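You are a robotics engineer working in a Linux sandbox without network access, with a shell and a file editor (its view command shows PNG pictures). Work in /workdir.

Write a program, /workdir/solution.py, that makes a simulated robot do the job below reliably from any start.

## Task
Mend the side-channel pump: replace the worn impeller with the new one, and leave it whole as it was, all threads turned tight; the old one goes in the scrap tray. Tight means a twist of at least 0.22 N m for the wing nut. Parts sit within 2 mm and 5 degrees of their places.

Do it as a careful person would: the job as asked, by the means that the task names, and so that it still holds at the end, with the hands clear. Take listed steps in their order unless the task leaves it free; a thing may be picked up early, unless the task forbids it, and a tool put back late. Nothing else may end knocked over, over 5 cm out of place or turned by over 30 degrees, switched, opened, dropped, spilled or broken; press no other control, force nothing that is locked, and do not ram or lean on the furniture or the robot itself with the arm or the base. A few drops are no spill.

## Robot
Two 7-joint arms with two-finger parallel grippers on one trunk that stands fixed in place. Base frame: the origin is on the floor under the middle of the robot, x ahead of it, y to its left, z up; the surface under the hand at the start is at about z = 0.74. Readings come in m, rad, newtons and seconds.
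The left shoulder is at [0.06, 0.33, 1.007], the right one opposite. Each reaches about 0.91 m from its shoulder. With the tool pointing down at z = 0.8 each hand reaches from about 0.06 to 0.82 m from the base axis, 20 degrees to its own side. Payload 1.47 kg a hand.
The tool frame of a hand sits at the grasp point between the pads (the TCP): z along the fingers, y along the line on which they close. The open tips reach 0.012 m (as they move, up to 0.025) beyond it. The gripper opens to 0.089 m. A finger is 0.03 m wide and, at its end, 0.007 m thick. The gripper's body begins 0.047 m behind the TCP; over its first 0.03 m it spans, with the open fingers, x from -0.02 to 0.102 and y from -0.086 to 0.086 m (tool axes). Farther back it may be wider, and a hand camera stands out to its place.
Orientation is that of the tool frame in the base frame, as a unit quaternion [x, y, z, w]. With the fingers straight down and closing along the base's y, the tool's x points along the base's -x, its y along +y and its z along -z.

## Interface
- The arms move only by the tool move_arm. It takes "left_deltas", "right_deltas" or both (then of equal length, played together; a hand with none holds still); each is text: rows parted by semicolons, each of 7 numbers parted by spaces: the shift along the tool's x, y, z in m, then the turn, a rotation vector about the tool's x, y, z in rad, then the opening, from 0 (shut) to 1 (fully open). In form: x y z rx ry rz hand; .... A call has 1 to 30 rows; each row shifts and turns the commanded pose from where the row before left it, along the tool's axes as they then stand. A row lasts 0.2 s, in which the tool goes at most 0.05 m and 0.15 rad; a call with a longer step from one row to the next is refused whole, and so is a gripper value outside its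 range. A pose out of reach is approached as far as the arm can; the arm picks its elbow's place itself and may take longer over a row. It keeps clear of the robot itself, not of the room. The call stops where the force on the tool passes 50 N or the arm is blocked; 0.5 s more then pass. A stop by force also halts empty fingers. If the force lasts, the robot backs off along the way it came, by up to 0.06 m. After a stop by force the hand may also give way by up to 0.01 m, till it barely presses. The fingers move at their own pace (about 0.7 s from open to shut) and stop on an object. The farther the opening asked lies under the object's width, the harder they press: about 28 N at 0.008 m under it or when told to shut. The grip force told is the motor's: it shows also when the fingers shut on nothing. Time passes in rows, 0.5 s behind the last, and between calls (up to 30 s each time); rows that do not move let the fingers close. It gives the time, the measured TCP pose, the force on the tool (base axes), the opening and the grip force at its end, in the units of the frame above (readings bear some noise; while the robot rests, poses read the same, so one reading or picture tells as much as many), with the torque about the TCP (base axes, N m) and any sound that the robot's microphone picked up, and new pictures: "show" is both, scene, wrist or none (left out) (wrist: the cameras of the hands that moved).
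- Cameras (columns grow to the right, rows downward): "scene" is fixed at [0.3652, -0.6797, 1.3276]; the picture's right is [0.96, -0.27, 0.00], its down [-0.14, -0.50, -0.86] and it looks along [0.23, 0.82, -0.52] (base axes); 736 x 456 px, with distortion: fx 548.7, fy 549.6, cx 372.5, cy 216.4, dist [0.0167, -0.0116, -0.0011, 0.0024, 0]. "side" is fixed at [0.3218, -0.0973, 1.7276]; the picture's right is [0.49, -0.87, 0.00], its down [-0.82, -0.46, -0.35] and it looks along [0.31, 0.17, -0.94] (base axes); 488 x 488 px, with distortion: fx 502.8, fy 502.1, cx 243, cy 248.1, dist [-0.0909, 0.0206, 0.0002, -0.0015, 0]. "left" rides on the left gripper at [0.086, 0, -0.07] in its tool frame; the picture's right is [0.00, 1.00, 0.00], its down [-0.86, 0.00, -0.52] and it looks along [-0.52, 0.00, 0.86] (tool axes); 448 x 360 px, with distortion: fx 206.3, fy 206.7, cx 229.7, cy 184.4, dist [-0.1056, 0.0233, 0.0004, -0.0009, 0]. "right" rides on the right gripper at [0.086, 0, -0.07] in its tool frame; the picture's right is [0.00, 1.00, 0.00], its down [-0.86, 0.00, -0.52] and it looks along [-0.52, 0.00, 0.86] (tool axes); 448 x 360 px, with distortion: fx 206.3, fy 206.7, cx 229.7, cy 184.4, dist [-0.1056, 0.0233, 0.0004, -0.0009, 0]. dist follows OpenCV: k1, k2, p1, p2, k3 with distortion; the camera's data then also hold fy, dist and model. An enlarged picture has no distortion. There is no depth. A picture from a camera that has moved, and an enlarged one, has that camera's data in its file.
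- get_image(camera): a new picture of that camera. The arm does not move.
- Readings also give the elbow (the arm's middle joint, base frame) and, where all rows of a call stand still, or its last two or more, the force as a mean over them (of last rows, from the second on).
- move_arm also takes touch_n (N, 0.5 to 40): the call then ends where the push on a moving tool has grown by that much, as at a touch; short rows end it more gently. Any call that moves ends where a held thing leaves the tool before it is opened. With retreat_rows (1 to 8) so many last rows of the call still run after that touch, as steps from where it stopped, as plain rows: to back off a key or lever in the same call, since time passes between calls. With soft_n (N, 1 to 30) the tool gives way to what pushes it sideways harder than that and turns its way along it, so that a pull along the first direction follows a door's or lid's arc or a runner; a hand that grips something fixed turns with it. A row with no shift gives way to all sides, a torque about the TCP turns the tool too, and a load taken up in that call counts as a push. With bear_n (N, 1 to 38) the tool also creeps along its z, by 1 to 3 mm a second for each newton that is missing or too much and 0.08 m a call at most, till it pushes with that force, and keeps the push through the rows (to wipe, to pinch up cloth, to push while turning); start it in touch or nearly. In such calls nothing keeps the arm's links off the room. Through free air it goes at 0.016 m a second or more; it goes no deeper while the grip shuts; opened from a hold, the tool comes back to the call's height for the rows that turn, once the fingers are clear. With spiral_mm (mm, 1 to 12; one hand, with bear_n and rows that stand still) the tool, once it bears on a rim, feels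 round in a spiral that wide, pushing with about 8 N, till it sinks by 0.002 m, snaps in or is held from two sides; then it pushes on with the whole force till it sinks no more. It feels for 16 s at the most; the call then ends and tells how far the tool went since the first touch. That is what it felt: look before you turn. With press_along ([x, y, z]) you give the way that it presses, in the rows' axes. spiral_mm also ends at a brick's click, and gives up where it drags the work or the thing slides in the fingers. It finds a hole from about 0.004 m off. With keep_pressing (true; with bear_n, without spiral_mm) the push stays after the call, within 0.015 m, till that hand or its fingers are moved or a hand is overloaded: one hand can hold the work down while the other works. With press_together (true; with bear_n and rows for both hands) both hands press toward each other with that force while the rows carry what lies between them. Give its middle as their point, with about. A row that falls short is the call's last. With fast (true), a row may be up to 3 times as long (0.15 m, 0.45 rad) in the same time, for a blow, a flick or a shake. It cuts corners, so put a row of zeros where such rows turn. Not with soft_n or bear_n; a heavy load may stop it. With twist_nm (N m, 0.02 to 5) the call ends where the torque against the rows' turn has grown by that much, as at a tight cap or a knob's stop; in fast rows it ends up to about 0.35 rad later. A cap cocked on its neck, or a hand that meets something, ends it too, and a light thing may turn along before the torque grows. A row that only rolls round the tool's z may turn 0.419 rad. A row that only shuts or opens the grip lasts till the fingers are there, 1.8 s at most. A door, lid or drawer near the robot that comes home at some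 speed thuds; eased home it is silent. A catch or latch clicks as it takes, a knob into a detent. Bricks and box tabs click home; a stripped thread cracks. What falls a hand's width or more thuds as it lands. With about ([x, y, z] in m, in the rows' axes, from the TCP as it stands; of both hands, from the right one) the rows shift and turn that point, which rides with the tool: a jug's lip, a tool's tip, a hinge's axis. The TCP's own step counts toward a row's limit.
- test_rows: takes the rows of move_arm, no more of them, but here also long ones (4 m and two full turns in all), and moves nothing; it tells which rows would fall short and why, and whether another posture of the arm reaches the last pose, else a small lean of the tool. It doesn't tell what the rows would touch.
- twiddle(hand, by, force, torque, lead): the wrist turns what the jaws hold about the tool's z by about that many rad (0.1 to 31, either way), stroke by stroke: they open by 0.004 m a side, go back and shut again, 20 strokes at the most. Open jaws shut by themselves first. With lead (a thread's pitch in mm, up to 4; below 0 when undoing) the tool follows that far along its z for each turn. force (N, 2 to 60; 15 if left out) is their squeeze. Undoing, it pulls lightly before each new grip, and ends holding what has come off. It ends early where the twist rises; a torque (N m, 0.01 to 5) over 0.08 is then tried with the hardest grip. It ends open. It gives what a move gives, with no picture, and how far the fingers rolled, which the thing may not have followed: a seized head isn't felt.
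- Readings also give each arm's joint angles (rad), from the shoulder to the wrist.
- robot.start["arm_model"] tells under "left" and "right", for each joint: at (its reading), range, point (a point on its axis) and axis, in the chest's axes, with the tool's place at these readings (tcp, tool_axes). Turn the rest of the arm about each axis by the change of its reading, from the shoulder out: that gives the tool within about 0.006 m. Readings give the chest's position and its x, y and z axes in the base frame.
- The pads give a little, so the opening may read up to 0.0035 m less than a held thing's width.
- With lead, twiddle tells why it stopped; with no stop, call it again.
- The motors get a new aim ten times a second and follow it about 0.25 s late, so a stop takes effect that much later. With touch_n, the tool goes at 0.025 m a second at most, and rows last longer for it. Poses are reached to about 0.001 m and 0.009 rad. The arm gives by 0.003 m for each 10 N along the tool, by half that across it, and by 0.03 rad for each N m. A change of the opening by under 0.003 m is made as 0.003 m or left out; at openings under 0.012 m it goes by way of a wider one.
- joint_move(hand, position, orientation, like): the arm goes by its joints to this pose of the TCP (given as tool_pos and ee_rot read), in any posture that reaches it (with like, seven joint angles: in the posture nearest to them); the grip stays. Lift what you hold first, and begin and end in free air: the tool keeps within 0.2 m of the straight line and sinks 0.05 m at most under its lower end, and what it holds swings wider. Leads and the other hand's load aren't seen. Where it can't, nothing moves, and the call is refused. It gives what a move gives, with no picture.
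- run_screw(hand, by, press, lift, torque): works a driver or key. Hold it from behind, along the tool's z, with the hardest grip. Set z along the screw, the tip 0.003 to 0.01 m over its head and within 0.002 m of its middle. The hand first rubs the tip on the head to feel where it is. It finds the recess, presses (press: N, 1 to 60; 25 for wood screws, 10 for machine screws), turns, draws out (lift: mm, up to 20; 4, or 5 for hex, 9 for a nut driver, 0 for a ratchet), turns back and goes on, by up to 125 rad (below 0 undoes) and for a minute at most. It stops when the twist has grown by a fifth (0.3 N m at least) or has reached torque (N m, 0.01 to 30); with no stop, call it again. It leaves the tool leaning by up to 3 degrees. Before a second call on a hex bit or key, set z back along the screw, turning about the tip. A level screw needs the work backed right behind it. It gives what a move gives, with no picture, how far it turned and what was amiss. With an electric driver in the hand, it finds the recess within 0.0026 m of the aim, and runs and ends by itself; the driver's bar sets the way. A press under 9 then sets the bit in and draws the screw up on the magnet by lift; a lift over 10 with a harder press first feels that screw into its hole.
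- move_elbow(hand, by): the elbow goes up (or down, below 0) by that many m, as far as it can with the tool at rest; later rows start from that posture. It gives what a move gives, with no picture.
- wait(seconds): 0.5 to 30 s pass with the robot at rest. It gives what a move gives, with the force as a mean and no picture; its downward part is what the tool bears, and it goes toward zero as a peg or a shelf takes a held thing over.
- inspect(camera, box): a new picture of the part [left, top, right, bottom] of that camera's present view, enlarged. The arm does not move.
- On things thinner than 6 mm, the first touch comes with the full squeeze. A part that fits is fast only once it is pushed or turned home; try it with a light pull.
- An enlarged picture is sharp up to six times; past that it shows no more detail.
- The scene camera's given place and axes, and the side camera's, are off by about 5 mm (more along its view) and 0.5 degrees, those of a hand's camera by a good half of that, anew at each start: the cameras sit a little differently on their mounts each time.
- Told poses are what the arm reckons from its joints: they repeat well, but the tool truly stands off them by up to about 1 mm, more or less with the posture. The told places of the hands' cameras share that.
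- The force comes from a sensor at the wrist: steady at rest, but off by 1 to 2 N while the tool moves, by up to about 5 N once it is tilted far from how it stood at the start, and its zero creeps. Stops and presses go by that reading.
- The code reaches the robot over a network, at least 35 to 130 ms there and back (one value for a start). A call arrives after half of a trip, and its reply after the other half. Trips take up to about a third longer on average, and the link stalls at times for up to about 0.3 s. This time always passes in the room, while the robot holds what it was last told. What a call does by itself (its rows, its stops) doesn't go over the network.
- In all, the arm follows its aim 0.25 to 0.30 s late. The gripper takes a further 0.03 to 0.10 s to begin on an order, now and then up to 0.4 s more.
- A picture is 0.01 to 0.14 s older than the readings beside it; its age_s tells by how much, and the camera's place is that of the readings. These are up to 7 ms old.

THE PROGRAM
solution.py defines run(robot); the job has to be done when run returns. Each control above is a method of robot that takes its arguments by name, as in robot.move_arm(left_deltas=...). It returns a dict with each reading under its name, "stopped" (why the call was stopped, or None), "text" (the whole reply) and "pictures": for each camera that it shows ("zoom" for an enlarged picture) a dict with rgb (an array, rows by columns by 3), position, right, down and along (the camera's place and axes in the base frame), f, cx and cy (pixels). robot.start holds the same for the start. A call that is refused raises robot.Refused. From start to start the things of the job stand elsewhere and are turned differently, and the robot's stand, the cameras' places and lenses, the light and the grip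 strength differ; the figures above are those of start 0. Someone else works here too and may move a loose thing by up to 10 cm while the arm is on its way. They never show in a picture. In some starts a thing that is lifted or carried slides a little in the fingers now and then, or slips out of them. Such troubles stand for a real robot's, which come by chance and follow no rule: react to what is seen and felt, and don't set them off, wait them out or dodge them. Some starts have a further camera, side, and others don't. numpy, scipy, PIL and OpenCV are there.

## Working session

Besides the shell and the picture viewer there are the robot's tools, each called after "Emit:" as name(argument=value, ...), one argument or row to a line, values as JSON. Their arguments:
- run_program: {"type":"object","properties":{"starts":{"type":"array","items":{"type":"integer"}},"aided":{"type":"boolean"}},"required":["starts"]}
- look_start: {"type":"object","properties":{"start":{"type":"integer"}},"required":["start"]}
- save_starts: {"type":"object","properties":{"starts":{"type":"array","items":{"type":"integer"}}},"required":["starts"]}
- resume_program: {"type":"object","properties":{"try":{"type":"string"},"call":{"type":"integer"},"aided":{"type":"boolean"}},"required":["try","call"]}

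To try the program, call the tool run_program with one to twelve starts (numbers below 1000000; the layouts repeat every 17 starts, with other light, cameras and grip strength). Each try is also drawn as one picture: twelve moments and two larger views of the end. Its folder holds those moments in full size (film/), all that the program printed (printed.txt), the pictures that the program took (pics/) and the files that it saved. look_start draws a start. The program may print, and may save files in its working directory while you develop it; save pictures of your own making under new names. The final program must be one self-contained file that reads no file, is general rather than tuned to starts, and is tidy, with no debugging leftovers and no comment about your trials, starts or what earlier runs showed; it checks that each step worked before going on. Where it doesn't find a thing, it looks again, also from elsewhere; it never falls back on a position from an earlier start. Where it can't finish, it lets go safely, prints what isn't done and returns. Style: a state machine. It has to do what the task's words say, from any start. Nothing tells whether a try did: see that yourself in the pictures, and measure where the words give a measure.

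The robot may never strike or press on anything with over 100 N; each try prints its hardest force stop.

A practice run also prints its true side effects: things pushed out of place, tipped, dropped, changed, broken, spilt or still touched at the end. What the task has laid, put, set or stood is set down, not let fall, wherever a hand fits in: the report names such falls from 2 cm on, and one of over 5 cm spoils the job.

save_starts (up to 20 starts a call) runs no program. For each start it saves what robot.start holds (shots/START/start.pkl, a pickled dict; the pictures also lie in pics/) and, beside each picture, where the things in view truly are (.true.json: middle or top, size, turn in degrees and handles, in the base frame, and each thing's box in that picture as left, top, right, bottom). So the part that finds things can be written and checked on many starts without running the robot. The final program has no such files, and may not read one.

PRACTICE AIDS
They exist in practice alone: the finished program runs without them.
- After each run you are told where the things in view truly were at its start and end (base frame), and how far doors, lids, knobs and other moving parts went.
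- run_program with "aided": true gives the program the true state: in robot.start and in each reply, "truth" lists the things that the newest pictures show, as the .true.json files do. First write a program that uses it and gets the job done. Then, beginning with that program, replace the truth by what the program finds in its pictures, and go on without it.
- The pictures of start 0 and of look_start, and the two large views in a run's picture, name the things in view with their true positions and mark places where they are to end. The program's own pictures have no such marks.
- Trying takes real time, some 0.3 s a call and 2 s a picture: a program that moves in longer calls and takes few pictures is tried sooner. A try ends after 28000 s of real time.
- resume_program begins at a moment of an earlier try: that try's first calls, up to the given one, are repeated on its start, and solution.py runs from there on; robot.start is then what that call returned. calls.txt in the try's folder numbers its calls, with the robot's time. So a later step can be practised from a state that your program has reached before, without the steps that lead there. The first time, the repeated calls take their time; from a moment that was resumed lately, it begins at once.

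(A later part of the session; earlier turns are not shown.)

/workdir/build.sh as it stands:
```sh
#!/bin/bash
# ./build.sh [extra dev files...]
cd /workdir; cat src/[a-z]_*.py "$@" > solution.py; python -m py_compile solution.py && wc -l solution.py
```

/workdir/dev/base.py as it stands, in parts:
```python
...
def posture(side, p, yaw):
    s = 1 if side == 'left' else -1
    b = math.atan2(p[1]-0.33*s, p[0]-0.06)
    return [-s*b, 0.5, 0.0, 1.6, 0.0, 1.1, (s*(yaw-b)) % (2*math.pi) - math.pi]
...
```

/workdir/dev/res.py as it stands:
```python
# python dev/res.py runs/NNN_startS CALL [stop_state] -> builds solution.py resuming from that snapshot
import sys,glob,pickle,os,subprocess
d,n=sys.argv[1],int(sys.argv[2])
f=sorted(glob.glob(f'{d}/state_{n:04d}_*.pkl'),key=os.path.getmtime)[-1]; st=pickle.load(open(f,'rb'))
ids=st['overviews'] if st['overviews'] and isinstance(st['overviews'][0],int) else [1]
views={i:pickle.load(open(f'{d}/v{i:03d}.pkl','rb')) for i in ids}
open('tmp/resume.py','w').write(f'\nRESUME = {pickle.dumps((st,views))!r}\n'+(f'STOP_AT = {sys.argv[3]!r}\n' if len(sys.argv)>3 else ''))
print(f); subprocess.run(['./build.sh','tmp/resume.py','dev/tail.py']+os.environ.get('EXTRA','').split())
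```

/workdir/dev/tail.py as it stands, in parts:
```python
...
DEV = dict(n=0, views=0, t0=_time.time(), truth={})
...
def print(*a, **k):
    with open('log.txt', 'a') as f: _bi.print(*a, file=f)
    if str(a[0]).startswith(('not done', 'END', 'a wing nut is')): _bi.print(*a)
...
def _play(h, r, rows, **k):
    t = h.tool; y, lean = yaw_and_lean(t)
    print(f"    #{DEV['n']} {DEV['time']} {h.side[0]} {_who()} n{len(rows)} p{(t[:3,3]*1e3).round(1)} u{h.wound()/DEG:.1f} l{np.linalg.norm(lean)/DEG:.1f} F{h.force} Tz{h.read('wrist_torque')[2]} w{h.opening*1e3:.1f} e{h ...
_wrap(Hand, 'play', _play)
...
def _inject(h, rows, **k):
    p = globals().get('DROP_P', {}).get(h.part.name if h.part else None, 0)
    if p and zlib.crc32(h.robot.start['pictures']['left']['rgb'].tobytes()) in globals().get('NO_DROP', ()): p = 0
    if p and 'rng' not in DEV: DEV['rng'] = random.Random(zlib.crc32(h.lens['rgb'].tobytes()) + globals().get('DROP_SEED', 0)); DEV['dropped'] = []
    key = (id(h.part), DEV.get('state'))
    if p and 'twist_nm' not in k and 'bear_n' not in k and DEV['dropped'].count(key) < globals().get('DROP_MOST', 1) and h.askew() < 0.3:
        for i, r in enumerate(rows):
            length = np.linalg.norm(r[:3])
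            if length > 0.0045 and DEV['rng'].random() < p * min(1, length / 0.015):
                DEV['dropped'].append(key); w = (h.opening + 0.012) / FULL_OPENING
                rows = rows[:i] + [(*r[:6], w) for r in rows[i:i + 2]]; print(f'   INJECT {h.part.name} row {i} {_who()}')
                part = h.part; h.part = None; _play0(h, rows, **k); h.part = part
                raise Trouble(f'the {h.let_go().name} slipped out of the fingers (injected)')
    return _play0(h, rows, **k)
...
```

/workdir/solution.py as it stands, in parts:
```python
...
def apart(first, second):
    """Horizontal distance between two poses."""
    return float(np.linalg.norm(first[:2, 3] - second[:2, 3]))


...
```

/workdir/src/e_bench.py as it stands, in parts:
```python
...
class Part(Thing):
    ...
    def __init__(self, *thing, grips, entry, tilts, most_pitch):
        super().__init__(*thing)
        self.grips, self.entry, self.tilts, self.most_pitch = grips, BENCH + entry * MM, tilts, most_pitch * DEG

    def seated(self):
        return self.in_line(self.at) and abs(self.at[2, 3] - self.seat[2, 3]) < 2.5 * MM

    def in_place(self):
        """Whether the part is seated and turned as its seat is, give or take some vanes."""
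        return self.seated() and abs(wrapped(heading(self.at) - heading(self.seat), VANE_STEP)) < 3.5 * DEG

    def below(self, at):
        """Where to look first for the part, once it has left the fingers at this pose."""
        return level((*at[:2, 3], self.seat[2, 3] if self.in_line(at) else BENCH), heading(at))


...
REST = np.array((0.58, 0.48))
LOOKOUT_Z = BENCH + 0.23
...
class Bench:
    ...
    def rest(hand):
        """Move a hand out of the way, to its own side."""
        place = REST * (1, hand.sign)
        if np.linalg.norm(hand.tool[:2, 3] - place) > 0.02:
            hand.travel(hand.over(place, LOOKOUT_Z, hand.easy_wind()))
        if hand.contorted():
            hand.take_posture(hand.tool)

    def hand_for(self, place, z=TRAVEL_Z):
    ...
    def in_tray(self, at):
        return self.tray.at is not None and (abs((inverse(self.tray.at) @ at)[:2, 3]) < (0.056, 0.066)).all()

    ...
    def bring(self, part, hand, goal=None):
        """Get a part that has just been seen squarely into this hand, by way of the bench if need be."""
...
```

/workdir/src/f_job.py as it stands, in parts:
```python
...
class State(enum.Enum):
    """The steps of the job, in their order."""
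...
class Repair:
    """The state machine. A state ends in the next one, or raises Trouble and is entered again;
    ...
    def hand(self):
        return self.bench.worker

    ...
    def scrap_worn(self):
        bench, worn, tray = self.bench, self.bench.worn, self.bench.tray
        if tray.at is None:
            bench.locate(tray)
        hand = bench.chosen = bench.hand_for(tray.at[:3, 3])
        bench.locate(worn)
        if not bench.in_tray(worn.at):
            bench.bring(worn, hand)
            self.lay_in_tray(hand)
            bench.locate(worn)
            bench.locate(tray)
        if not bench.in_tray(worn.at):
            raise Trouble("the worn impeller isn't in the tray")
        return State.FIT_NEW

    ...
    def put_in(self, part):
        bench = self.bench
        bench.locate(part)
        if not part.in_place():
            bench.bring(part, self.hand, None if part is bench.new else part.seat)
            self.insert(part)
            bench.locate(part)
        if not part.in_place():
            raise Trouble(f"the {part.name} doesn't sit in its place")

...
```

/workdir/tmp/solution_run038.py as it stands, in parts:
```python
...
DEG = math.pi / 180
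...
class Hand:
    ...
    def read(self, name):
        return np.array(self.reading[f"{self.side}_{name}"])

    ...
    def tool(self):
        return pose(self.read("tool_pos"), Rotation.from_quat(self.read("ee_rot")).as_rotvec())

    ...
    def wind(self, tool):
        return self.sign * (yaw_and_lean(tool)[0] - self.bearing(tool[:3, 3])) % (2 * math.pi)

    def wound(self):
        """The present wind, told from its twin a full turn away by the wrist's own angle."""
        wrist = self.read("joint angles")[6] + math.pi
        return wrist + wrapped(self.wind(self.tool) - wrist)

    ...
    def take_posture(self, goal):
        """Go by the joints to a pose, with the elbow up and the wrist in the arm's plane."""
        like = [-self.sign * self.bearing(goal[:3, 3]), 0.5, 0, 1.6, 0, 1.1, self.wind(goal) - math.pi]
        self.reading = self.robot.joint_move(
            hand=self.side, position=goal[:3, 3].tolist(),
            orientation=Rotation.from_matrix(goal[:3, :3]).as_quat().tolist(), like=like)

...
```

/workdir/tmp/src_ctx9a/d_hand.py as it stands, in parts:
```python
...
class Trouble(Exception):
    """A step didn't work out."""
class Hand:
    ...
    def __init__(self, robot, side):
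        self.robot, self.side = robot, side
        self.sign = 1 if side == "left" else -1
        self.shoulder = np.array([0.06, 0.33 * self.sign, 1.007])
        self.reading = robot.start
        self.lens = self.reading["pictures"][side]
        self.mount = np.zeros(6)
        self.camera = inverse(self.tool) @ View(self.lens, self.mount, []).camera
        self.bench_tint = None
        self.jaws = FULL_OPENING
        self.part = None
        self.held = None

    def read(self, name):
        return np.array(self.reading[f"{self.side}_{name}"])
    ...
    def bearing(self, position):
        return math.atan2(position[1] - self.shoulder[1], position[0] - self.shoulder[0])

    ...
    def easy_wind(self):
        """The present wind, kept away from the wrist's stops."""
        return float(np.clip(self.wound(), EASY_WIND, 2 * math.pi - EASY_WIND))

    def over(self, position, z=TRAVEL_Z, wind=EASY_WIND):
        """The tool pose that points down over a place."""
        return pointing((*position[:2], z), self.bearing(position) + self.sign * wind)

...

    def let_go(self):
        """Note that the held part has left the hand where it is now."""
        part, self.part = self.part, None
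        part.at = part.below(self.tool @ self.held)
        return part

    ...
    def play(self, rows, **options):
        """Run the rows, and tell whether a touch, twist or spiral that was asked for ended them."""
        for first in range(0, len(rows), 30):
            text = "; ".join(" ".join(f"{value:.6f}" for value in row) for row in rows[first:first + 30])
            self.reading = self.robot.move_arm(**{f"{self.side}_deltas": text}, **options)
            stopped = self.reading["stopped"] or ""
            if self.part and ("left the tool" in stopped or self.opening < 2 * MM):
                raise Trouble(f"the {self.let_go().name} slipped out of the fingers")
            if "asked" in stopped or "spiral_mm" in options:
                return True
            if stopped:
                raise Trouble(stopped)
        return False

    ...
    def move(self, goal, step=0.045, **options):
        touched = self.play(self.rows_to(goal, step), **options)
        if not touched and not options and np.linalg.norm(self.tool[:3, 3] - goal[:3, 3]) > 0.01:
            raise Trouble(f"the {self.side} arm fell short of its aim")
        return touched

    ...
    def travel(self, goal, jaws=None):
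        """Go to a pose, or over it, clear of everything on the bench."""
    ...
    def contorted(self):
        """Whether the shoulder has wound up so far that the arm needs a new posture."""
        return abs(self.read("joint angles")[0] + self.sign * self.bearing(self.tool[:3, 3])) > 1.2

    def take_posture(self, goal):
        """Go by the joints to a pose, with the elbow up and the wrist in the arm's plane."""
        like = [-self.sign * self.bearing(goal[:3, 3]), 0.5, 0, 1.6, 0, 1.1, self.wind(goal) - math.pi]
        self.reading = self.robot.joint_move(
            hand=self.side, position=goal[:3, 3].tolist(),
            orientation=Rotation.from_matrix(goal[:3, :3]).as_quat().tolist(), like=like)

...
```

```bash
cd /workdir && cat > tmp/exp.py <<'EOF'

def _exp(self):
    h=self.hand; b=self.bench
    def j(t): print('END', t, h.read('joint angles'), (h.tool[:3,3]*1e3).round(), 'wound %.0f wind %.0f'%(h.wound()/DEG,h.wind(h.tool)/DEG))
    j('start')
    try: b.rest(h)
    except Exception as e: print('END rest', e)
    j('rest')
    try: h.take_posture(h.tool); print('END', h.reading['text'][:300])
    except Exception as e: print('END posture', e)
    j('posture')
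    return State.DONE
Repair.lift_cover=_exp
EOF
EXTRA=tmp/exp.py python dev/res.py runs/039_start802 163
```

```text
1831 solution.py
runs/039_start802/state_0163_lift_cover.pkl
```

Emit:
resume_program(
  try="runs/039_start802",
  call=163,
  aided=true,
)

```text
start 802: the program ran to its end; ended at 334 s after 6 calls; force stops 0; side effects: none; picture: runs/040_start802/film.png
truly, at the start (base frame, m): new impeller middle [0.446, -0.013, 0.754], turned 156.0 degrees; port plate middle [0.62, 0.15, 0.793], turned -90.0 degrees; pump cover middle [0.62, 0.15, 0.808], turned -90.0 degrees; wing nut middle [0.62, 0.212, 0.818], turned -90.0 degrees; wing nut middle [0.62, 0.088, 0.818], turned -90.0 degrees; worn impeller middle [0.62, 0.15, 0.784], turned -90.0 degrees; scrap tray top [0.64, -0.2, 0.744], turned 90.0 degrees; scrap tray middle [0.64, -0.2, 0.757], turned -90.0 degrees
truly, at the end (base frame, m): new impeller middle [0.446, -0.013, 0.754], turned 156.0 degrees; port plate middle [0.62, 0.15, 0.793], turned -90.0 degrees; pump cover middle [0.62, 0.15, 0.808], turned -90.0 degrees; wing nut middle [0.481, 0.18, 0.75], turned 160.0 degrees; wing nut middle [0.495, 0.244, 0.75], turned -7.0 degrees; worn impeller middle [0.62, 0.15, 0.784], turned -90.0 degrees; scrap tray top [0.64, -0.2, 0.744], turned 90.0 degrees; scrap tray middle [0.64, -0.2, 0.757], turned -90.0 degrees; leaflet middle [0.845, 0.164, 0.873], turned -91.0 degrees; carton of drain cocks middle [0.975, -0.47, 0.77], turned -95.0 degrees
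END start [ 0.41  0.98 -0.65  1.65 -2.   -1.33  0.44] [485. 192. 773.] wound 88 wind 88
END rest [-0.17  1.05 -0.52  0.49 -2.68 -1.67  1.4 ] [577. 471. 967.] wound 88 wind 88
END time: 333.8
left_tool_pos: [0.5767, 0.4715, 0.9668]
left_ee_rot: [0.785, -0.62, 0.004, 0.008]
left_ft_force: [-0.7, -0.1, -0.1]
left_wrist_torque: [0.03, -0.11, 0.0]
left_gripper_width: 0.0588
left_grasp_force: 0.2
left_joint angles: [-0.016, 0.237, -0.288, 1.754, 0.089, 1.171, -1.669]
left_elbow: [
END posture [-0.02  0.24 -0.29  1.75  0.09  1.17 -1.67] [577. 472. 967.] wound 88 wind 88
END 169 333.8 real 508
```

```bash
cd /workdir && for s in 804 805 807; do echo == $s; awk '/^== scrap_worn/{p=1} /^== fit_new/{p=0} p' runs/039_start$s/log.txt | grep -E '^==|trouble|SIGHT|INJECT|GRIP|left the tool' | cut -c1-175; done; grep -B7 -A3 'trouble: stopped in row' runs/039_start807/log.txt | cut -c1-220; grep -B3 -A1 "turn freely" runs/039_start807/log.txt | cut -c1-200
```

```text
== 804
== scrap_worn call 197 t=467.4 real 1037
   SIGHT worn impeller True [621.2 150.8 770. ] y-0.2 t0.4 mid [621.1 150.8 784. ] low 769.8 [([0.62, 0.15, 0.784], -90.0, 0)]
   GRIP worn impeller left w24 pitch -0 det 0.0 play 20 slant 0 wind 38 lean 0 gap 3.4
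   SIGHT worn impeller True [417.6 194.7 740. ] y-1.1 t0.0 mid [417.6 194.7 754. ] low 740.0 [([0.42, 0.195, 0.754], -91.0, 0)]
   GRIP worn impeller right w24 pitch -0 det 0.0 play 20 slant 0 wind 37 lean 0 gap 20.0
   INJECT worn impeller row 0 travel<set_down
trouble: the worn impeller slipped out of the fingers (injected)
== scrap_worn call 225 t=515.9 real 1116
   SIGHT worn impeller True [ 639.1 -189.4  744. ] y-29.4 t0.0 mid [ 639.1 -189.4  758. ] low 744.0 [([0.641, -0.191, 0.758], -119.0, 0)]
== 805
== scrap_worn call 176 t=314.5 real 683
   SIGHT worn impeller True [669.5 149.4 769.7] y-0.3 t0.3 mid [669.5 149.5 783.7] low 769.5 [([0.67, 0.15, 0.784], -90.0, 0)]
   GRIP worn impeller left w24 pitch -0 det 0.0 play 20 slant 0 wind 326 lean 0 gap 3.0
   INJECT worn impeller row 0 travel<set_down
trouble: the worn impeller slipped out of the fingers (injected)
== scrap_worn call 186 t=333.4 real 720
   SIGHT worn impeller False [([0.508, 0.159, 0.754], -140.0, 0)]
   SIGHT worn impeller True [507.5 158.9 740. ] y10.5 t0.0 mid [507.5 158.9 754. ] low 740.0 [([0.508, 0.159, 0.754], -140.0, 0)]
   GRIP worn impeller right w24 pitch 12 det 4.0 play 20 slant 12 wind 57 lean 0 gap 6.0
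      ! 202 move_arm ['stopped in row 4 (right hand): the held thing left the tool']
trouble: the worn impeller slipped out of the fingers
== scrap_worn call 203 t=361.2 real 772
   SIGHT worn impeller True [506.7 158.1 740. ] y2.4 t0.0 mid [506.7 158.1 754. ] low 740.0 [([0.508, 0.158, 0.754], -148.0, 0)]
   GRIP worn impeller right w24 pitch -0 det 0.0 play 20 slant 0 wind 65 lean 0 gap 4.4
   SIGHT worn impeller True [ 689.1 -198.6  744. ] y-35.7 t0.0 mid [ 689.1 -198.6  758. ] low 744.0 [([0.69, -0.199, 0.758], 174.0, 0)]
   SIGHT scrap tray True [ 689.3 -198.3  740. ] y0.4 t0.0 mid [ 689.3 -198.3  757.5] low 739.9 [([0.69, -0.2, 0.757], -90.0, 0)]
== 807
== scrap_worn call 215 t=399.5 real 881
   SIGHT worn impeller True [619.9 150.5 769.7] y0.1 t0.3 mid [619.8 150.5 783.7] low 769.5 [([0.62, 0.15, 0.784], -90.0, 0)]
   GRIP worn impeller left w24 pitch -0 det 0.0 play 20 slant 0 wind 38 lean 0 gap 3.0
   SIGHT worn impeller True [420.1 191.1 740. ] y0.3 t0.0 mid [420.1 191.1 754. ] low 740.0 [([0.419, 0.195, 0.754], -90.0, 0)]
   GRIP worn impeller right w24 pitch -0 det 0.0 play 20 slant 0 wind 35 lean 0 gap 20.0
   INJECT worn impeller row 2 travel<lay_in_tray
trouble: the worn impeller slipped out of the fingers (injected)
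== scrap_worn call 239 t=439.8 real 946
   SIGHT worn impeller True [421.4 184.  740. ] y13.2 t0.0 mid [421.4 184.  754. ] low 740.0 [([0.421, 0.188, 0.754], -77.0, 0)]
   GRIP worn impeller right w24 pitch -0 det 0.0 play 20 slant 0 wind 32 lean 0 gap 18.7
      ! 246 move_arm ['stopped in row 4 (right hand): the held thing left the tool']
trouble: the worn impeller slipped out of the fingers
== scrap_worn call 247 t=452.8 real 966
   SIGHT worn impeller True [411.4 177.9 740. ] y6.0 t0.0 mid [411.4 177.9 754. ] low 740.0 [([0.41, 0.182, 0.754], -84.0, 0)]
   GRIP worn impeller right w24 pitch -0 det 0.0 play 20 slant 0 wind 39 lean 0 gap 20.0
   SIGHT worn impeller True [ 636.1 -208.2  744. ] y-42.3 t0.0 mid [ 636.1 -208.1  758. ] low 744.0 [([0.638, -0.205, 0.758], -133.0, 0)]
   SIGHT scrap tray True [ 639.3 -203.   740. ] y0.4 t0.0 mid [ 639.3 -203.   757.5] low 739.9 [([0.64, -0.2, 0.757], -90.0, 0)]
   GRIP port plate left w42 pitch -0 det 0.0 play 20 slant 0 wind 35 lean 0 gap 20.0
    #295 517.6 l travel<take n1 p[569.9 360.2 877.4] u35.0 l0.1 F[ 0.2 -0.4 -0.1] Tz-0.01 w62.1 e3 j[-0.   0.2 -0.1] 
    #296 522.5 l take<bring n22 p[570.1 360.4 770.9] u34.8 l0.3 F[ 0.3 -0.5 -0.1] Tz-0.01 w62.1 e9 j[ 0.   0.4 -0.1] 
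    #297 524.2 l set_jaws<take n1 p[570.1 360.3 771.2] u34.8 l0.1 F[ 0.12 -0.45  0.08] Tz0.04 w41.6 e9 j[ 0.   0.4 -0.1] 
    #298 525.6 l travel<insert n4 p[569.5 360.  876.2] u34.8 l0.5 F[ 0.  -0.3 -4.1] Tz-0.01 w41.6 e5 j[ 0.   0.2 -0.1] 
   INJECT port plate row 7 travel<insert
      ! 299 move_arm ['stopped in row 5 (left hand): the held thing left the tool']
trouble: stopped in row 5 (left hand): the held thing left the tool; the commanded pose is now the measured one
    #300 528.1 l set_jaws<empty_hands n1 p[597.9 238.9 878.5] u37.3 l0.4 F[ 0.16 -0.28 -0.16] Tz-0.01 w47.3 e3 j[0.1 0.3 0. ] 
== fit_plate call 300 t=528.1 real 1094
    #301 529.3 l travel<hover n3 p[570.1 360.4 876.4] u34.8 l0.1 F[ 0.1 -0.8 -0.7] Tz-0.02 w88.3 e3 j[-0.   0.2 -0. ] 
    #86 137.5 l stroke<take_nut_off n10 p[620.2 211.1 845.9] u282.5 l0.1 F[-0.4 -3.9  0. ] Tz-0.03 w4.1 e65 j[ 0.7  0.5 -0.6] 
    #87 140.3 l reach_for<stroke n9 p[620.  212.2 846.5] u101.4 l0.4 F[-0.1 -0.6  0. ] Tz0.01 w46.4 e3 j[ 0.2  0.5 -0. ] 
    #88 142.1 l stroke<take_nut_off n10 p[620.  213.6 836.1] u102.9 l0.3 F[-0.3  0.1  0.2] Tz-0.01 w16.7 e2 j[ 0.2  0.5 -0. ] STOP
trouble: a wing nut doesn't turn freely
    #89 143.2 l set_jaws<empty_hands n1 p[620.  213.6 836.2] u102.9 l0.3 F[-0.21 -0.02  0.2 ] Tz0.01 w46.7 e2 j[ 0.2  0.5 -0. ] 
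```

```bash
cd /workdir && python - <<'EOF'
def sub(p,pairs):
    s=open(p).read()
    for a,b in pairs:
        assert s.count(a)==1,(p,a,s.count(a)); s=s.replace(a,b)
    open(p,'w').write(s)
sub('src/d_hand.py',[
('''        self.part = None
        self.held = None
''','''        self.part = None
        self.held = None
        self.fell_short = False
'''),
('''    def let_go(self):
        """Note that the held part has left the hand where it is now."""
        part, self.part = self.part, None
        part.at = part.below(self.tool @ self.held)
''','''    def let_go(self, dropped=False):
        """Note that the held part has left the hand where it is now."""
        part, self.part = self.part, None
        part.at, part.dropped = part.below(self.tool @ self.held), dropped
'''),
('{self.let_go().name}','{self.let_go(dropped=True).name}'),
('''            raise Trouble(f"the {self.side} arm fell short''','''            self.fell_short = True
            raise Trouble(f"the {self.side} arm fell short'''),
('''        """Whether the shoulder has wound up so far that the arm needs a new posture."""
        return abs(self.read("joint angles")[0] + self.sign * self.bearing(self.tool[:3, 3])) > 1.2
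''','''        """Whether the arm needs a new posture: it fell short, its wrist has flipped or its shoulder wound up."""
        joints = self.read("joint angles")
        return self.fell_short or joints[5] < 0 or abs(joints[0] + self.sign * self.bearing(self.tool[:3, 3])) > 1.2
'''),
('''        like = [-self.sign''','''        self.fell_short = False
        like = [-self.sign'''),
])
sub('src/e_bench.py',[
('''        """Move a hand out of the way, to its own side."""
        place = REST * (1, hand.sign)
        if np.linalg.norm(hand.tool[:2, 3] - place) > 0.02:
            hand.travel(hand.over(place, LOOKOUT_Z, hand.easy_wind()))
        if hand.contorted():
            hand.take_posture(hand.tool)
''','''        """Move a hand out of the way, to its own side, where there is room to take a new posture."""
        goal = hand.over(REST * (1, hand.sign), LOOKOUT_Z, hand.easy_wind())
        try:
            if apart(goal, hand.tool) > 0.02:
                hand.travel(goal)
        finally:
            if hand.contorted():
                hand.take_posture(goal)
'''),
('''most_pitch * DEG

    def seated''','''most_pitch * DEG
        self.dropped = False

    def needs_placing(self, there):
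        """Whether the part has yet to be put in its place. If it fell there, it is set down anew."""
        dropped, self.dropped = self.dropped, False
        return dropped or not there

    def seated'''),
])
sub('src/f_job.py',[
('''        if not bench.in_tray(worn.at):
            bench.bring(worn, hand)''','''        if worn.needs_placing(bench.in_tray(worn.at)):
            bench.bring(worn, hand)'''),
('''        if not part.in_place():
            bench.bring(''','''        if part.needs_placing(part.in_place()):
            bench.bring('''),
])
sub('dev/tail.py',[("h.let_go().name","h.let_go(True).name"),("j{h.read('joint angles')[:3].round(1)}","j{h.read('joint angles').round(1)}")])
EOF
./build.sh; awk 'length>120' solution.py | wc -l
cat > tmp/exp.py <<'EOF'

_sw0=Repair.scrap_worn
def _sw(self):
    if not DEV.get('once'): DEV['once']=1; self.bench.worn.dropped=True
    return _sw0(self)
Repair.scrap_worn=_sw
EOF
python dev/res.py runs/039_start802 163 scrap_worn
```

```text
1706 solution.py
0
1831 solution.py
runs/039_start802/state_0163_lift_cover.pkl
```

Emit:
resume_program(
  try="runs/039_start802",
  call=163,
  aided=true,
)

```text
start 802: the program ran to its end; ended at 383 s after 33 calls; force stops 0; side effects: none; picture: runs/041_start802/film.png
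truly, at the start (base frame, m): new impeller middle [0.446, -0.013, 0.754], turned 156.0 degrees; port plate middle [0.62, 0.15, 0.793], turned -90.0 degrees; pump cover middle [0.62, 0.15, 0.808], turned -90.0 degrees; wing nut middle [0.62, 0.212, 0.818], turned -90.0 degrees; wing nut middle [0.62, 0.088, 0.818], turned -90.0 degrees; worn impeller middle [0.62, 0.15, 0.784], turned -90.0 degrees; scrap tray top [0.64, -0.2, 0.744], turned 90.0 degrees; scrap tray middle [0.64, -0.2, 0.757], turned -90.0 degrees
truly, at the end (base frame, m): new impeller middle [0.446, -0.013, 0.754], turned 156.0 degrees; port plate middle [0.329, 0.105, 0.749], turned -112.0 degrees; pump cover middle [0.57, 0.359, 0.759], turned -69.0 degrees; wing nut middle [0.481, 0.18, 0.75], turned 160.0 degrees; wing nut middle [0.495, 0.244, 0.75], turned -7.0 degrees; worn impeller middle [0.62, 0.15, 0.784], turned -90.0 degrees; scrap tray top [0.64, -0.2, 0.744], turned 90.0 degrees; scrap tray middle [0.64, -0.2, 0.757], turned -90.0 degrees; leaflet middle [0.845, 0.164, 0.873], turned -91.0 degrees; carton of drain cocks middle [0.975, -0.47, 0.77], turned -95.0 degrees
END 196 382.9 real 98
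```

```bash
cd /workdir && head -8 runs/041_start802/log.txt | cut -c1-190; EXTRA=tmp/exp.py python dev/res.py runs/039_start804 225 fit_new
```

```text
== lift_cover call 166 t=None real 3
    #167 326.4 l travel<rest n3 p[484.6 192.1 877.3] u88.3 l35.1 F[-0.3 -0.1  0.2] Tz0.02 w58.8 e2 j[ 0.5  0.8 -0.7  1.6 -2.1 -1.4  0.6] 
      ! 168 move_arm ['left hand out of reach, approached as far as the arm can: row 9 (row 9: joint 6 at its end (1 is at the shoulder); short by 0.016 m and 0.035 rad)']
    #168 328.9 l travel<rest n9 p[576.6 465.2 964.7] u87.9 l1.9 F[-0.9  0.  -0.2] Tz0.0 w58.8 e3 j[-0.1  1.  -0.6  0.5 -2.6 -1.7  1.4] 
      * 169 joint_move left [-0.04  0.24 -0.27  1.74  0.07  1.17 -1.65]
trouble: the left arm fell short of its aim
== lift_cover call 169 t=337.1 real 21
    #170 339.9 l travel<hover n11 p[621.6 150.5 908.3] u34.9 l0.3 F[-0.6  0.2  0. ] Tz0.01 w88.9 e12 j[ 0.2  0.5  0.1  1.6 -0.1  1.1 -2.5] 
1837 solution.py
runs/039_start804/state_0225_scrap_worn.pkl
```

Emit:
resume_program(
  try="runs/039_start804",
  call=225,
  aided=true,
)

```text
start 804: the program ran to its end; ended at 544 s after 25 calls; force stops 0; side effects: ch worn was dropped, not set down; picture: runs/042_start804/film.png
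truly, at the start (base frame, m): new impeller middle [0.647, -0.033, 0.754], turned -164.0 degrees; port plate middle [0.62, 0.15, 0.793], turned -90.0 degrees; pump cover middle [0.62, 0.15, 0.808], turned -90.0 degrees; wing nut middle [0.62, 0.212, 0.818], turned -90.0 degrees; wing nut middle [0.62, 0.088, 0.818], turned -90.0 degrees; worn impeller middle [0.62, 0.15, 0.784], turned -90.0 degrees; scrap tray top [0.64, -0.2, 0.744], turned 90.0 degrees; scrap tray middle [0.64, -0.2, 0.757], turned -90.0 degrees
truly, at the end (base frame, m): new impeller middle [0.647, -0.033, 0.754], turned -164.0 degrees; port plate middle [0.6, 0.358, 0.749], turned -69.0 degrees; pump cover middle [0.449, 0.015, 0.759], turned -94.0 degrees; wing nut middle [0.494, 0.24, 0.75], turned -93.0 degrees; wing nut middle [0.48, 0.15, 0.75], turned -96.0 degrees; worn impeller middle [0.64, -0.198, 0.758], turned -123.0 degrees; scrap tray top [0.64, -0.2, 0.744], turned 90.0 degrees; scrap tray middle [0.64, -0.2, 0.757], turned -90.0 degrees; carton of drain cocks middle [0.975, -0.47, 0.77], turned -95.0 degrees
END 250 544.2 real 686
```

```bash
cd /workdir && cut -c1-170 runs/042_start804/log.txt | grep -v -E 'view|match'; grep -h -i -E 'dropped|fell|fall' runs/0[2-4]*/*.txt | grep -v 'fell short' | sort | uniq -c | head; grep -l 'INJECT worn impeller row.*set_down' runs/0[23]*/log.txt | tr '\n' ' '
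```

```text
== scrap_worn call 228 t=None real 643
    #229 518.0 r travel<hover n1 p[ 638.9 -197.9  877.2] u35.2 l0.3 F[-0.3  0.2  0.7] Tz-0.01 w88.7 e43 j[-0.1  0.5  0.4  1.6 -0.2  1.  -2.4] 
     recog v37 worn impeller [ 640.1 -189.9  742. ] y-29.3 t0.0 = 0.78 (m 0.64)
   SIGHT worn impeller True [ 639.3 -189.7  744. ] y-29.4 t0.0 mid [ 639.3 -189.7  758. ] low 744.0 [([0.641, -0.191, 0.758], -119.0, 0)]
   GRIP worn impeller right w24 pitch -0 det 0.0 play 20 slant 0 wind 33 lean 0 gap 14.6
    #232 520.5 r travel<take n1 p[ 639.3 -189.6  876.8] u33.1 l0.3 F[-0.4 -0.1  0.5] Tz0.01 w43.6 e43 j[-0.1  0.5  0.4  1.6 -0.2  1.  -2.4] 
    #233 524.9 r take<bring n19 p[ 639.  -189.6  785.2] u32.9 l0.4 F[-0.3 -0.1  0.5] Tz0.0 w43.6 e51 j[-0.1  0.7  0.4  1.7 -0.3  0.9 -2.4] 
    #234 526.1 r set_jaws<take n1 p[ 639.  -189.9  785.3] u32.8 l0.4 F[-0.55 -0.33  0.64] Tz0.01 w23.6 e52 j[-0.1  0.7  0.4  1.7 -0.3  0.9 -2.4] 
    #235 527.5 r travel<lay_in_tray n4 p[ 639.2 -189.4  876.3] u32.9 l0.5 F[-0.3 -0.1 -2.3] Tz-0.02 w23.6 e45 j[-0.1  0.6  0.4  1.6 -0.2  1.  -2.4] 
    #236 528.4 r travel<lay_in_tray n2 p[ 638.3 -198.5  910.1] u35.0 l0.3 F[-0.3  0.  -1.7] Tz0.0 w23.6 e41 j[-0.1  0.5  0.4  1.6 -0.2  1.1 -2.4] 
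    #239 531.4 r travel<set_down n2 p[ 638.  -199.2  876.4] u34.9 l0.1 F[-0.4 -0.1 -1.4] Tz0.0 w23.6 e43 j[-0.1  0.5  0.4  1.6 -0.2  1.  -2.4] 
    #240 532.6 r set_down<lay_in_tray n3 p[ 637.7 -198.   828. ] u35.0 l0.1 F[-0.2  0.  -1.4] Tz0.0 w23.6 e48 j[-0.1  0.6  0.4  1.7 -0.3  0.9 -2.4] 
    #241 535.5 r set_down<lay_in_tray n11 p[ 638.1 -197.7  785.3] u35.0 l0.5 F[-0.3  0.  -1.5] Tz0.0 w23.6 e51 j[-0.1  0.7  0.4  1.7 -0.3  0.8 -2.3] STOP
    #242 536.6 r set_jaws<release n1 p[ 638.1 -197.6  785.3] u35.0 l0.5 F[-0.42 -0.04  0.1 ] Tz0.0 w43.2 e51 j[-0.1  0.7  0.4  1.7 -0.3  0.8 -2.3] 
    #243 537.8 r travel<hover n3 p[ 637.7 -198.4  876.5] u35.1 l0.6 F[-0.5 -0.2  0.2] Tz-0.01 w43.2 e45 j[-0.1  0.5  0.4  1.6 -0.2  1.  -2.4] 
    #244 538.6 r travel<hover n1 p[ 638.2 -197.3  877.1] u35.1 l0.1 F[-0.6  0.   0.4] Tz0.0 w88.7 e45 j[-0.1  0.5  0.4  1.6 -0.2  1.  -2.4] 
     recog v39 worn impeller [ 639.3 -196.9  741.8] y-33.0 t0.1 = 0.77 (m 0.63)
   SIGHT worn impeller True [ 638.4 -196.5  744. ] y-33.0 t0.0 mid [ 638.4 -196.5  758. ] low 744.0 [([0.64, -0.198, 0.758], -123.0, 0)]
    #247 540.9 r travel<hover n1 p[ 638.5 -198.4  879.6] u35.0 l0.1 F[-0.5 -0.1  0.5] Tz0.0 w88.7 e44 j[-0.1  0.5  0.4  1.6 -0.2  1.  -2.4] 
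     recog v40 scrap tray [ 638.9 -198.9  736.8] y-0.0 t0.2 = 0.83 (m 0.83)
   SIGHT scrap tray True [ 638.6 -197.4  740. ] y0.1 t0.0 mid [ 638.6 -197.4  757.5] low 740.0 [([0.64, -0.2, 0.757], -90.0, 0)]
done: put the worn impeller in the scrap tray
done: put the new impeller on the shaft
    #250 544.2 r travel<rest n7 p[ 579.4 -479.6  970. ] u35.0 l0.3 F[-0.2  0.4  0.6] Tz-0.01 w88.7 e14 j[-0.5  0.2  0.3  1.7 -0.1  1.2 -2.5] 
END 250 544.2 real 686
runs/022_start206/log.txt runs/022_start207/log.txt runs/022_start209/log.txt runs/022_start213/log.txt runs/022_start216/log.txt runs/022_start218/log.txt runs/022_start220/log.txt runs/030_start502/log.txt runs/030_start506/log.txt runs/030_start508/log.txt runs/030_start511/log.txt runs/030_start512/log.txt runs/031_start519/log.txt runs/031_start521/log.txt runs/031_start522/log.txt runs/031_start523/log.txt runs/031_start524/log.txt runs/039_start804/log.txt runs/039_start805/log.txt runs/039_start806/log.txt runs/039_start808/log.txt runs/039_start809/log.txt runs/039_start811/log.txt 
```

```bash
cd /workdir && python - <<'EOF'
def sub(p,pairs):
    s=open(p).read()
    for b,a in pairs:
        assert s.count(a)==1,(p,a,s.count(a)); s=s.replace(a,b)
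    open(p,'w').write(s)
sub('src/d_hand.py',[
('''    def let_go(self):
        """Note that the held part has left the hand where it is now."""
        part, self.part = self.part, None
        part.at = part.below(self.tool @ self.held)
''','''    def let_go(self, dropped=False):
        """Note that the held part has left the hand where it is now."""
        part, self.part = self.part, None
        part.at, part.dropped = part.below(self.tool @ self.held), dropped
'''),
('{self.let_go().name}','{self.let_go(dropped=True).name}'),
])
sub('src/e_bench.py',[
('''most_pitch * DEG

    def seated''','''most_pitch * DEG
        self.dropped = False

    def needs_placing(self, there):
        """Whether the part has yet to be put in its place. If it fell there, it is set down anew."""
        dropped, self.dropped = self.dropped, False
        return dropped or not there

    def seated'''),
])
sub('src/f_job.py',[
('''        if not bench.in_tray(worn.at):
            bench.bring(worn, hand)''','''        if worn.needs_placing(bench.in_tray(worn.at)):
            bench.bring(worn, hand)'''),
('''        if not part.in_place():
            bench.bring(''','''        if part.needs_placing(part.in_place()):
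            bench.bring('''),
])
sub('dev/tail.py',[("h.let_go().name","h.let_go(True).name")])
EOF
./build.sh; diff tmp/solution_run038.py solution.py; rm -rf tmp/src_ctx9b; cp -r src tmp/src_ctx9b
awk '/^== undo_nuts call/{c++} c>=2 && c<=5' runs/039_start803/log.txt | grep -E '^==|trouble|SIGHT|GRIP' | cut -c1-165
```

```text
1700 solution.py
529a530
>         self.fell_short = False
683a685
>             self.fell_short = True
733,734c735,737
<         """Whether the shoulder has wound up so far that the arm needs a new posture."""
<         return abs(self.read("joint angles")[0] + self.sign * self.bearing(self.tool[:3, 3])) > 1.2
---
>         """Whether the arm needs a new posture: it fell short, its wrist has flipped or its shoulder wound up."""
>         joints = self.read("joint angles")
>         return self.fell_short or joints[5] < 0 or abs(joints[0] + self.sign * self.bearing(self.tool[:3, 3])) > 1.2
737a741
>         self.fell_short = False
946,951c950,957
<         """Move a hand out of the way, to its own side."""
<         place = REST * (1, hand.sign)
<         if np.linalg.norm(hand.tool[:2, 3] - place) > 0.02:
<             hand.travel(hand.over(place, LOOKOUT_Z, hand.easy_wind()))
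<         if hand.contorted():
<             hand.take_posture(hand.tool)
---
>         """Move a hand out of the way, to its own side, where there is room to take a new posture."""
>         goal = hand.over(REST * (1, hand.sign), LOOKOUT_Z, hand.easy_wind())
>         try:
>             if apart(goal, hand.tool) > 0.02:
>                 hand.travel(goal)
>         finally:
>             if hand.contorted():
>                 hand.take_posture(goal)
1057c1063,1065
<         """Whether a place is on the bench, within reach, and not a drawing on the leaflet behind the pump."""
---
>         """Whether a place is on the bench, within reach, and not a drawing on the leaflet. Behind
>         the pump, bare bench has to show round the place, or to have shown in it before.
>         """
1060,1063c1068,1073
<         if self.pump.at is None or place[0] < self.pump.at[0, 3] + 0.07:
<             return True
<         around = ring(thing.shape.radius + 0.008, 0, sides=32) + (*place[:2], BENCH)
<         return view.bare_share(around[in_sight(around, view.eye, view.screens + self.scenery(thing))]) > 0.5
---
>         behind = 0.0 if self.pump.at is None else place[0] - self.pump.at[0, 3]
>         within, around = (ring(radius, 0, sides=32) + (*place[:2], BENCH)
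>                           for radius in (0.008, thing.shape.radius + 0.008))
>         return (behind < 0.07
>                 or (behind < 0.15 and any(earlier.bare_share(within) > 0.5 for earlier in self.overviews))
>                 or view.bare_share(around[in_sight(around, view.eye, view.screens + self.scenery(thing))]) > 0.5)
1376a1387
>         bench.overviews += views
== undo_nuts call 74 t=128.4 real 320
   SIGHT wing nut False [([0.72, 0.312, 0.818], -90.0, 0), ([0.642, 0.217, 0.75], -95.0, 0)]
   SIGHT wing nut False [([0.72, 0.312, 0.818], -90.0, 0), ([0.642, 0.217, 0.75], -95.0, 0)]
   SIGHT wing nut False [([0.72, 0.312, 0.818], -90.0, 0), ([0.642, 0.217, 0.75], -95.0, 0)]
   SIGHT wing nut False [([0.72, 0.312, 0.818], -90.0, 0), ([0.642, 0.217, 0.75], -95.0, 0)]
   SIGHT wing nut False [([0.72, 0.312, 0.818], -90.0, 0), ([0.642, 0.217, 0.75], -95.0, 0)]
   SIGHT wing nut False [([0.72, 0.312, 0.818], -90.0, 0), ([0.642, 0.217, 0.75], -95.0, 0)]
   SIGHT wing nut False [([0.72, 0.312, 0.818], -90.0, 0), ([0.642, 0.217, 0.75], -95.0, 0)]
   SIGHT wing nut True [642.6 217.9 740. ] y-95.2 t0.0 mid [642.6 217.9 750.4] low 740.0 [([0.72, 0.312, 0.818], -90.0, 0), ([0.642, 0.217, 0.75], -95.0, 0)]
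   GRIP wing nut left w34 pitch -0 det 11.9 play 20 slant 0 wind 41 lean 0 gap 4.6
trouble: the fingers didn't close on the wing nut
== undo_nuts call 131 t=328.1 real 786
   SIGHT wing nut True [639.7 217.5 740. ] y-150.0 t0.0 mid [639.7 217.5 750.4] low 740.0 [([0.72, 0.312, 0.818], -90.0, 0), ([0.639, 0.217, 0.75], -150.0, 3)]
   GRIP wing nut left w4 pitch 30 det 7.5 play 20 slant 30 wind 223 lean 0 gap 8.3
== undo_nuts call 144 t=354.5 real 837
trouble: the wing nut slipped out of the fingers
== undo_nuts call 182 t=445.1 real 1016
   SIGHT wing nut False [([0.618, 0.373, 0.747], -86.0, 119), ([0.585, 0.255, 0.75], -143.0, 0)]
   SIGHT wing nut True [609.4 372.4 751.9] y94.2 t119.3 mid [618.4 373.  746.8] low 740.0 [([0.618, 0.373, 0.747], -86.0, 119), ([0.585, 0.255, 0.75], -143.0, 0)]
   GRIP wing nut left w39 pitch 107 det 8.6 play 20 slant 12 wind 180 lean 0 gap 14.9
== lift_cover call 207 t=490.7 real 1098
   SIGHT cover True [720.2 250.2 788.8] y-0.1 t0.3 mid [720.2 250.1 807.8] low 788.5 [([0.72, 0.25, 0.808], -90.0, 0)]
   GRIP cover left w36 pitch -0 det 0.0 play 20 slant 0 wind 37 lean 0 gap 10.4
== lift_plate call 221 t=515.0 real 1140
   SIGHT port plate True [720.4 250.2 783.7] y-0.0 t0.2 mid [720.5 250.1 792.9] low 783.4 [([0.72, 0.25, 0.793], -90.0, 0)]
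   GRIP port plate left w42 pitch -0 det 0.0 play 20 slant 0 wind 37 lean 0 gap 10.8
== scrap_worn call 234 t=537.9 real 1179
   SIGHT worn impeller True [720.5 250.3 770.2] y-0.2 t0.2 mid [720.5 250.3 784.2] low 770.1 [([0.72, 0.25, 0.784], -90.0, 0)]
   GRIP worn impeller left w24 pitch -0 det 0.0 play 20 slant 0 wind 37 lean 0 gap 3.6
   SIGHT worn impeller True [535.9  89.7 740. ] y-19.8 t0.0 mid [535.9  89.7 754. ] low 740.0 [([0.54, 0.09, 0.754], -109.0, 0)]
   GRIP worn impeller right w24 pitch -0 det 0.0 play 20 slant 0 wind 31 lean 0 gap 19.4
   SIGHT worn impeller True [746.9 -92.7 744. ] y-46.1 t0.0 mid [746.9 -92.7 758. ] low 744.0 [([0.75, -0.094, 0.758], -136.0, 0)]
   SIGHT scrap tray True [ 739.8 -100.8  727.8] y179.6 t0.5 mid [ 739.9 -100.9  745.3] low 727.1 [([0.74, -0.1, 0.757], -90.0, 0)]
== fit_new call 275 t=599.0 real 1285
   SIGHT new impeller True [639.5 119.9 740. ] y30.7 t0.0 mid [639.5 119.9 754. ] low 740.0 [([0.639, 0.12, 0.754], -59.0, 0)]
   GRIP new impeller left w24 pitch -0 det 0.0 play 20 slant 0 wind 31 lean 0 gap 8.9
trouble: the new impeller slipped out of the fingers (injected)
== fit_new call 288 t=620.4 real 1318
   SIGHT new impeller True [639.2 120.  740. ] y19.9 t0.0 mid [639.2 120.  754. ] low 740.0 [([0.639, 0.12, 0.754], -70.0, 0)]
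   GRIP new impeller left w24 pitch -0 det 0.0 play 20 slant 0 wind 40 lean 0 gap 11.6
   SIGHT new impeller True [720.9 250.4 769.8] y59.8 t0.2 mid [720.8 250.3 783.8] low 769.7 [([0.72, 0.25, 0.784], -30.0, 0)]
== fit_plate call 306 t=647.5 real 1366
   SIGHT port plate True [479.2 179.9 740. ] y-12.7 t0.0 mid [479.2 179.9 749.2] low 740.0 [([0.479, 0.18, 0.749], -103.0, 0)]
   GRIP port plate left w42 pitch -0 det 0.0 play 20 slant 0 wind 37 lean 0 gap 20.0
   SIGHT port plate True [720.5 250.4 783.8] y-0.1 t0.3 mid [720.6 250.3 793. ] low 783.4 [([0.72, 0.25, 0.793], -90.0, 0)]
== fit_cover call 325 t=676.7 real 1417
   SIGHT cover True [705.6 450.3 740. ] y17.3 t0.0 mid [705.6 450.3 759. ] low 740.0 [([0.705, 0.45, 0.759], -73.0, 0)]
   GRIP cover left w36 pitch -0 det 0.0 play 20 slant 0 wind 37 lean 0 gap 20.0
   SIGHT cover True [720.7 250.4 788.7] y-0.3 t0.3 mid [720.8 250.3 807.7] low 788.4 [([0.721, 0.25, 0.808], -90.0, 0)]
== run_nuts_on call 346 t=704.0 real 1465
   SIGHT wing nut True [585.3 255.1 740. ] y-142.9 t0.0 mid [585.3 255.1 750.4] low 740.0 [([0.586, 0.356, 0.75], -175.0, 0), ([0.585, 0.255, 0.75], -143.0, 0)]
   GRIP wing nut left w17 pitch -0 det 0.0 play 20 slant 0 wind 45 lean 0 gap 20.0
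trouble: the wing nut slipped out of the fingers (injected)
== run_nuts_on call 356 t=724.2 real 1496
   SIGHT wing nut False [([0.586, 0.356, 0.75], -175.0, 0), ([0.622, 0.234, 0.75], 32.0, 0)]
   SIGHT wing nut False [([0.586, 0.356, 0.75], -175.0, 0), ([0.622, 0.234, 0.75], 32.0, 0)]
   SIGHT wing nut False [([0.586, 0.356, 0.75], -175.0, 0), ([0.622, 0.234, 0.75], 32.0, 0)]
   SIGHT wing nut True [622.2 234.8 740. ] y31.9 t0.0 mid [622.2 234.8 750.4] low 740.0 [([0.586, 0.356, 0.75], -175.0, 0), ([0.622, 0.234, 0.75], 32.0, 0)]
   GRIP wing nut left w17 pitch -0 det 0.0 play 20 slant 0 wind 42 lean 0 gap 6.4
== run_nuts_on call 428 t=985.8 real 1998
   SIGHT wing nut True [586.3 356.2 740. ] y-174.9 t0.0 mid [586.2 356.2 750.4] low 740.0 [([0.586, 0.356, 0.75], -175.0, 0), ([0.72, 0.188, 0.819], -172.0, 0)]
   GRIP wing nut left w17 pitch -0 det 0.0 play 20 slant 0 wind 182 lean 0 gap 20.0
== tighten call 466 t=1075.0 real 2166
== tighten call 500 t=1119.2 real 2268
```

```bash
cd /workdir && ./build.sh && wc -l solution.py && awk 'length>120' solution.py | wc -l && python -c "import ast;ast.parse(open('solution.py').read())" && grep -n "open(\|truth\|pickle\|imwrite\|\.save" solution.py | head; ls runs | tail -5
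```

```text
1700 solution.py
1700 solution.py
0
039_start810
039_start811
040_start802
041_start802
042_start804
```

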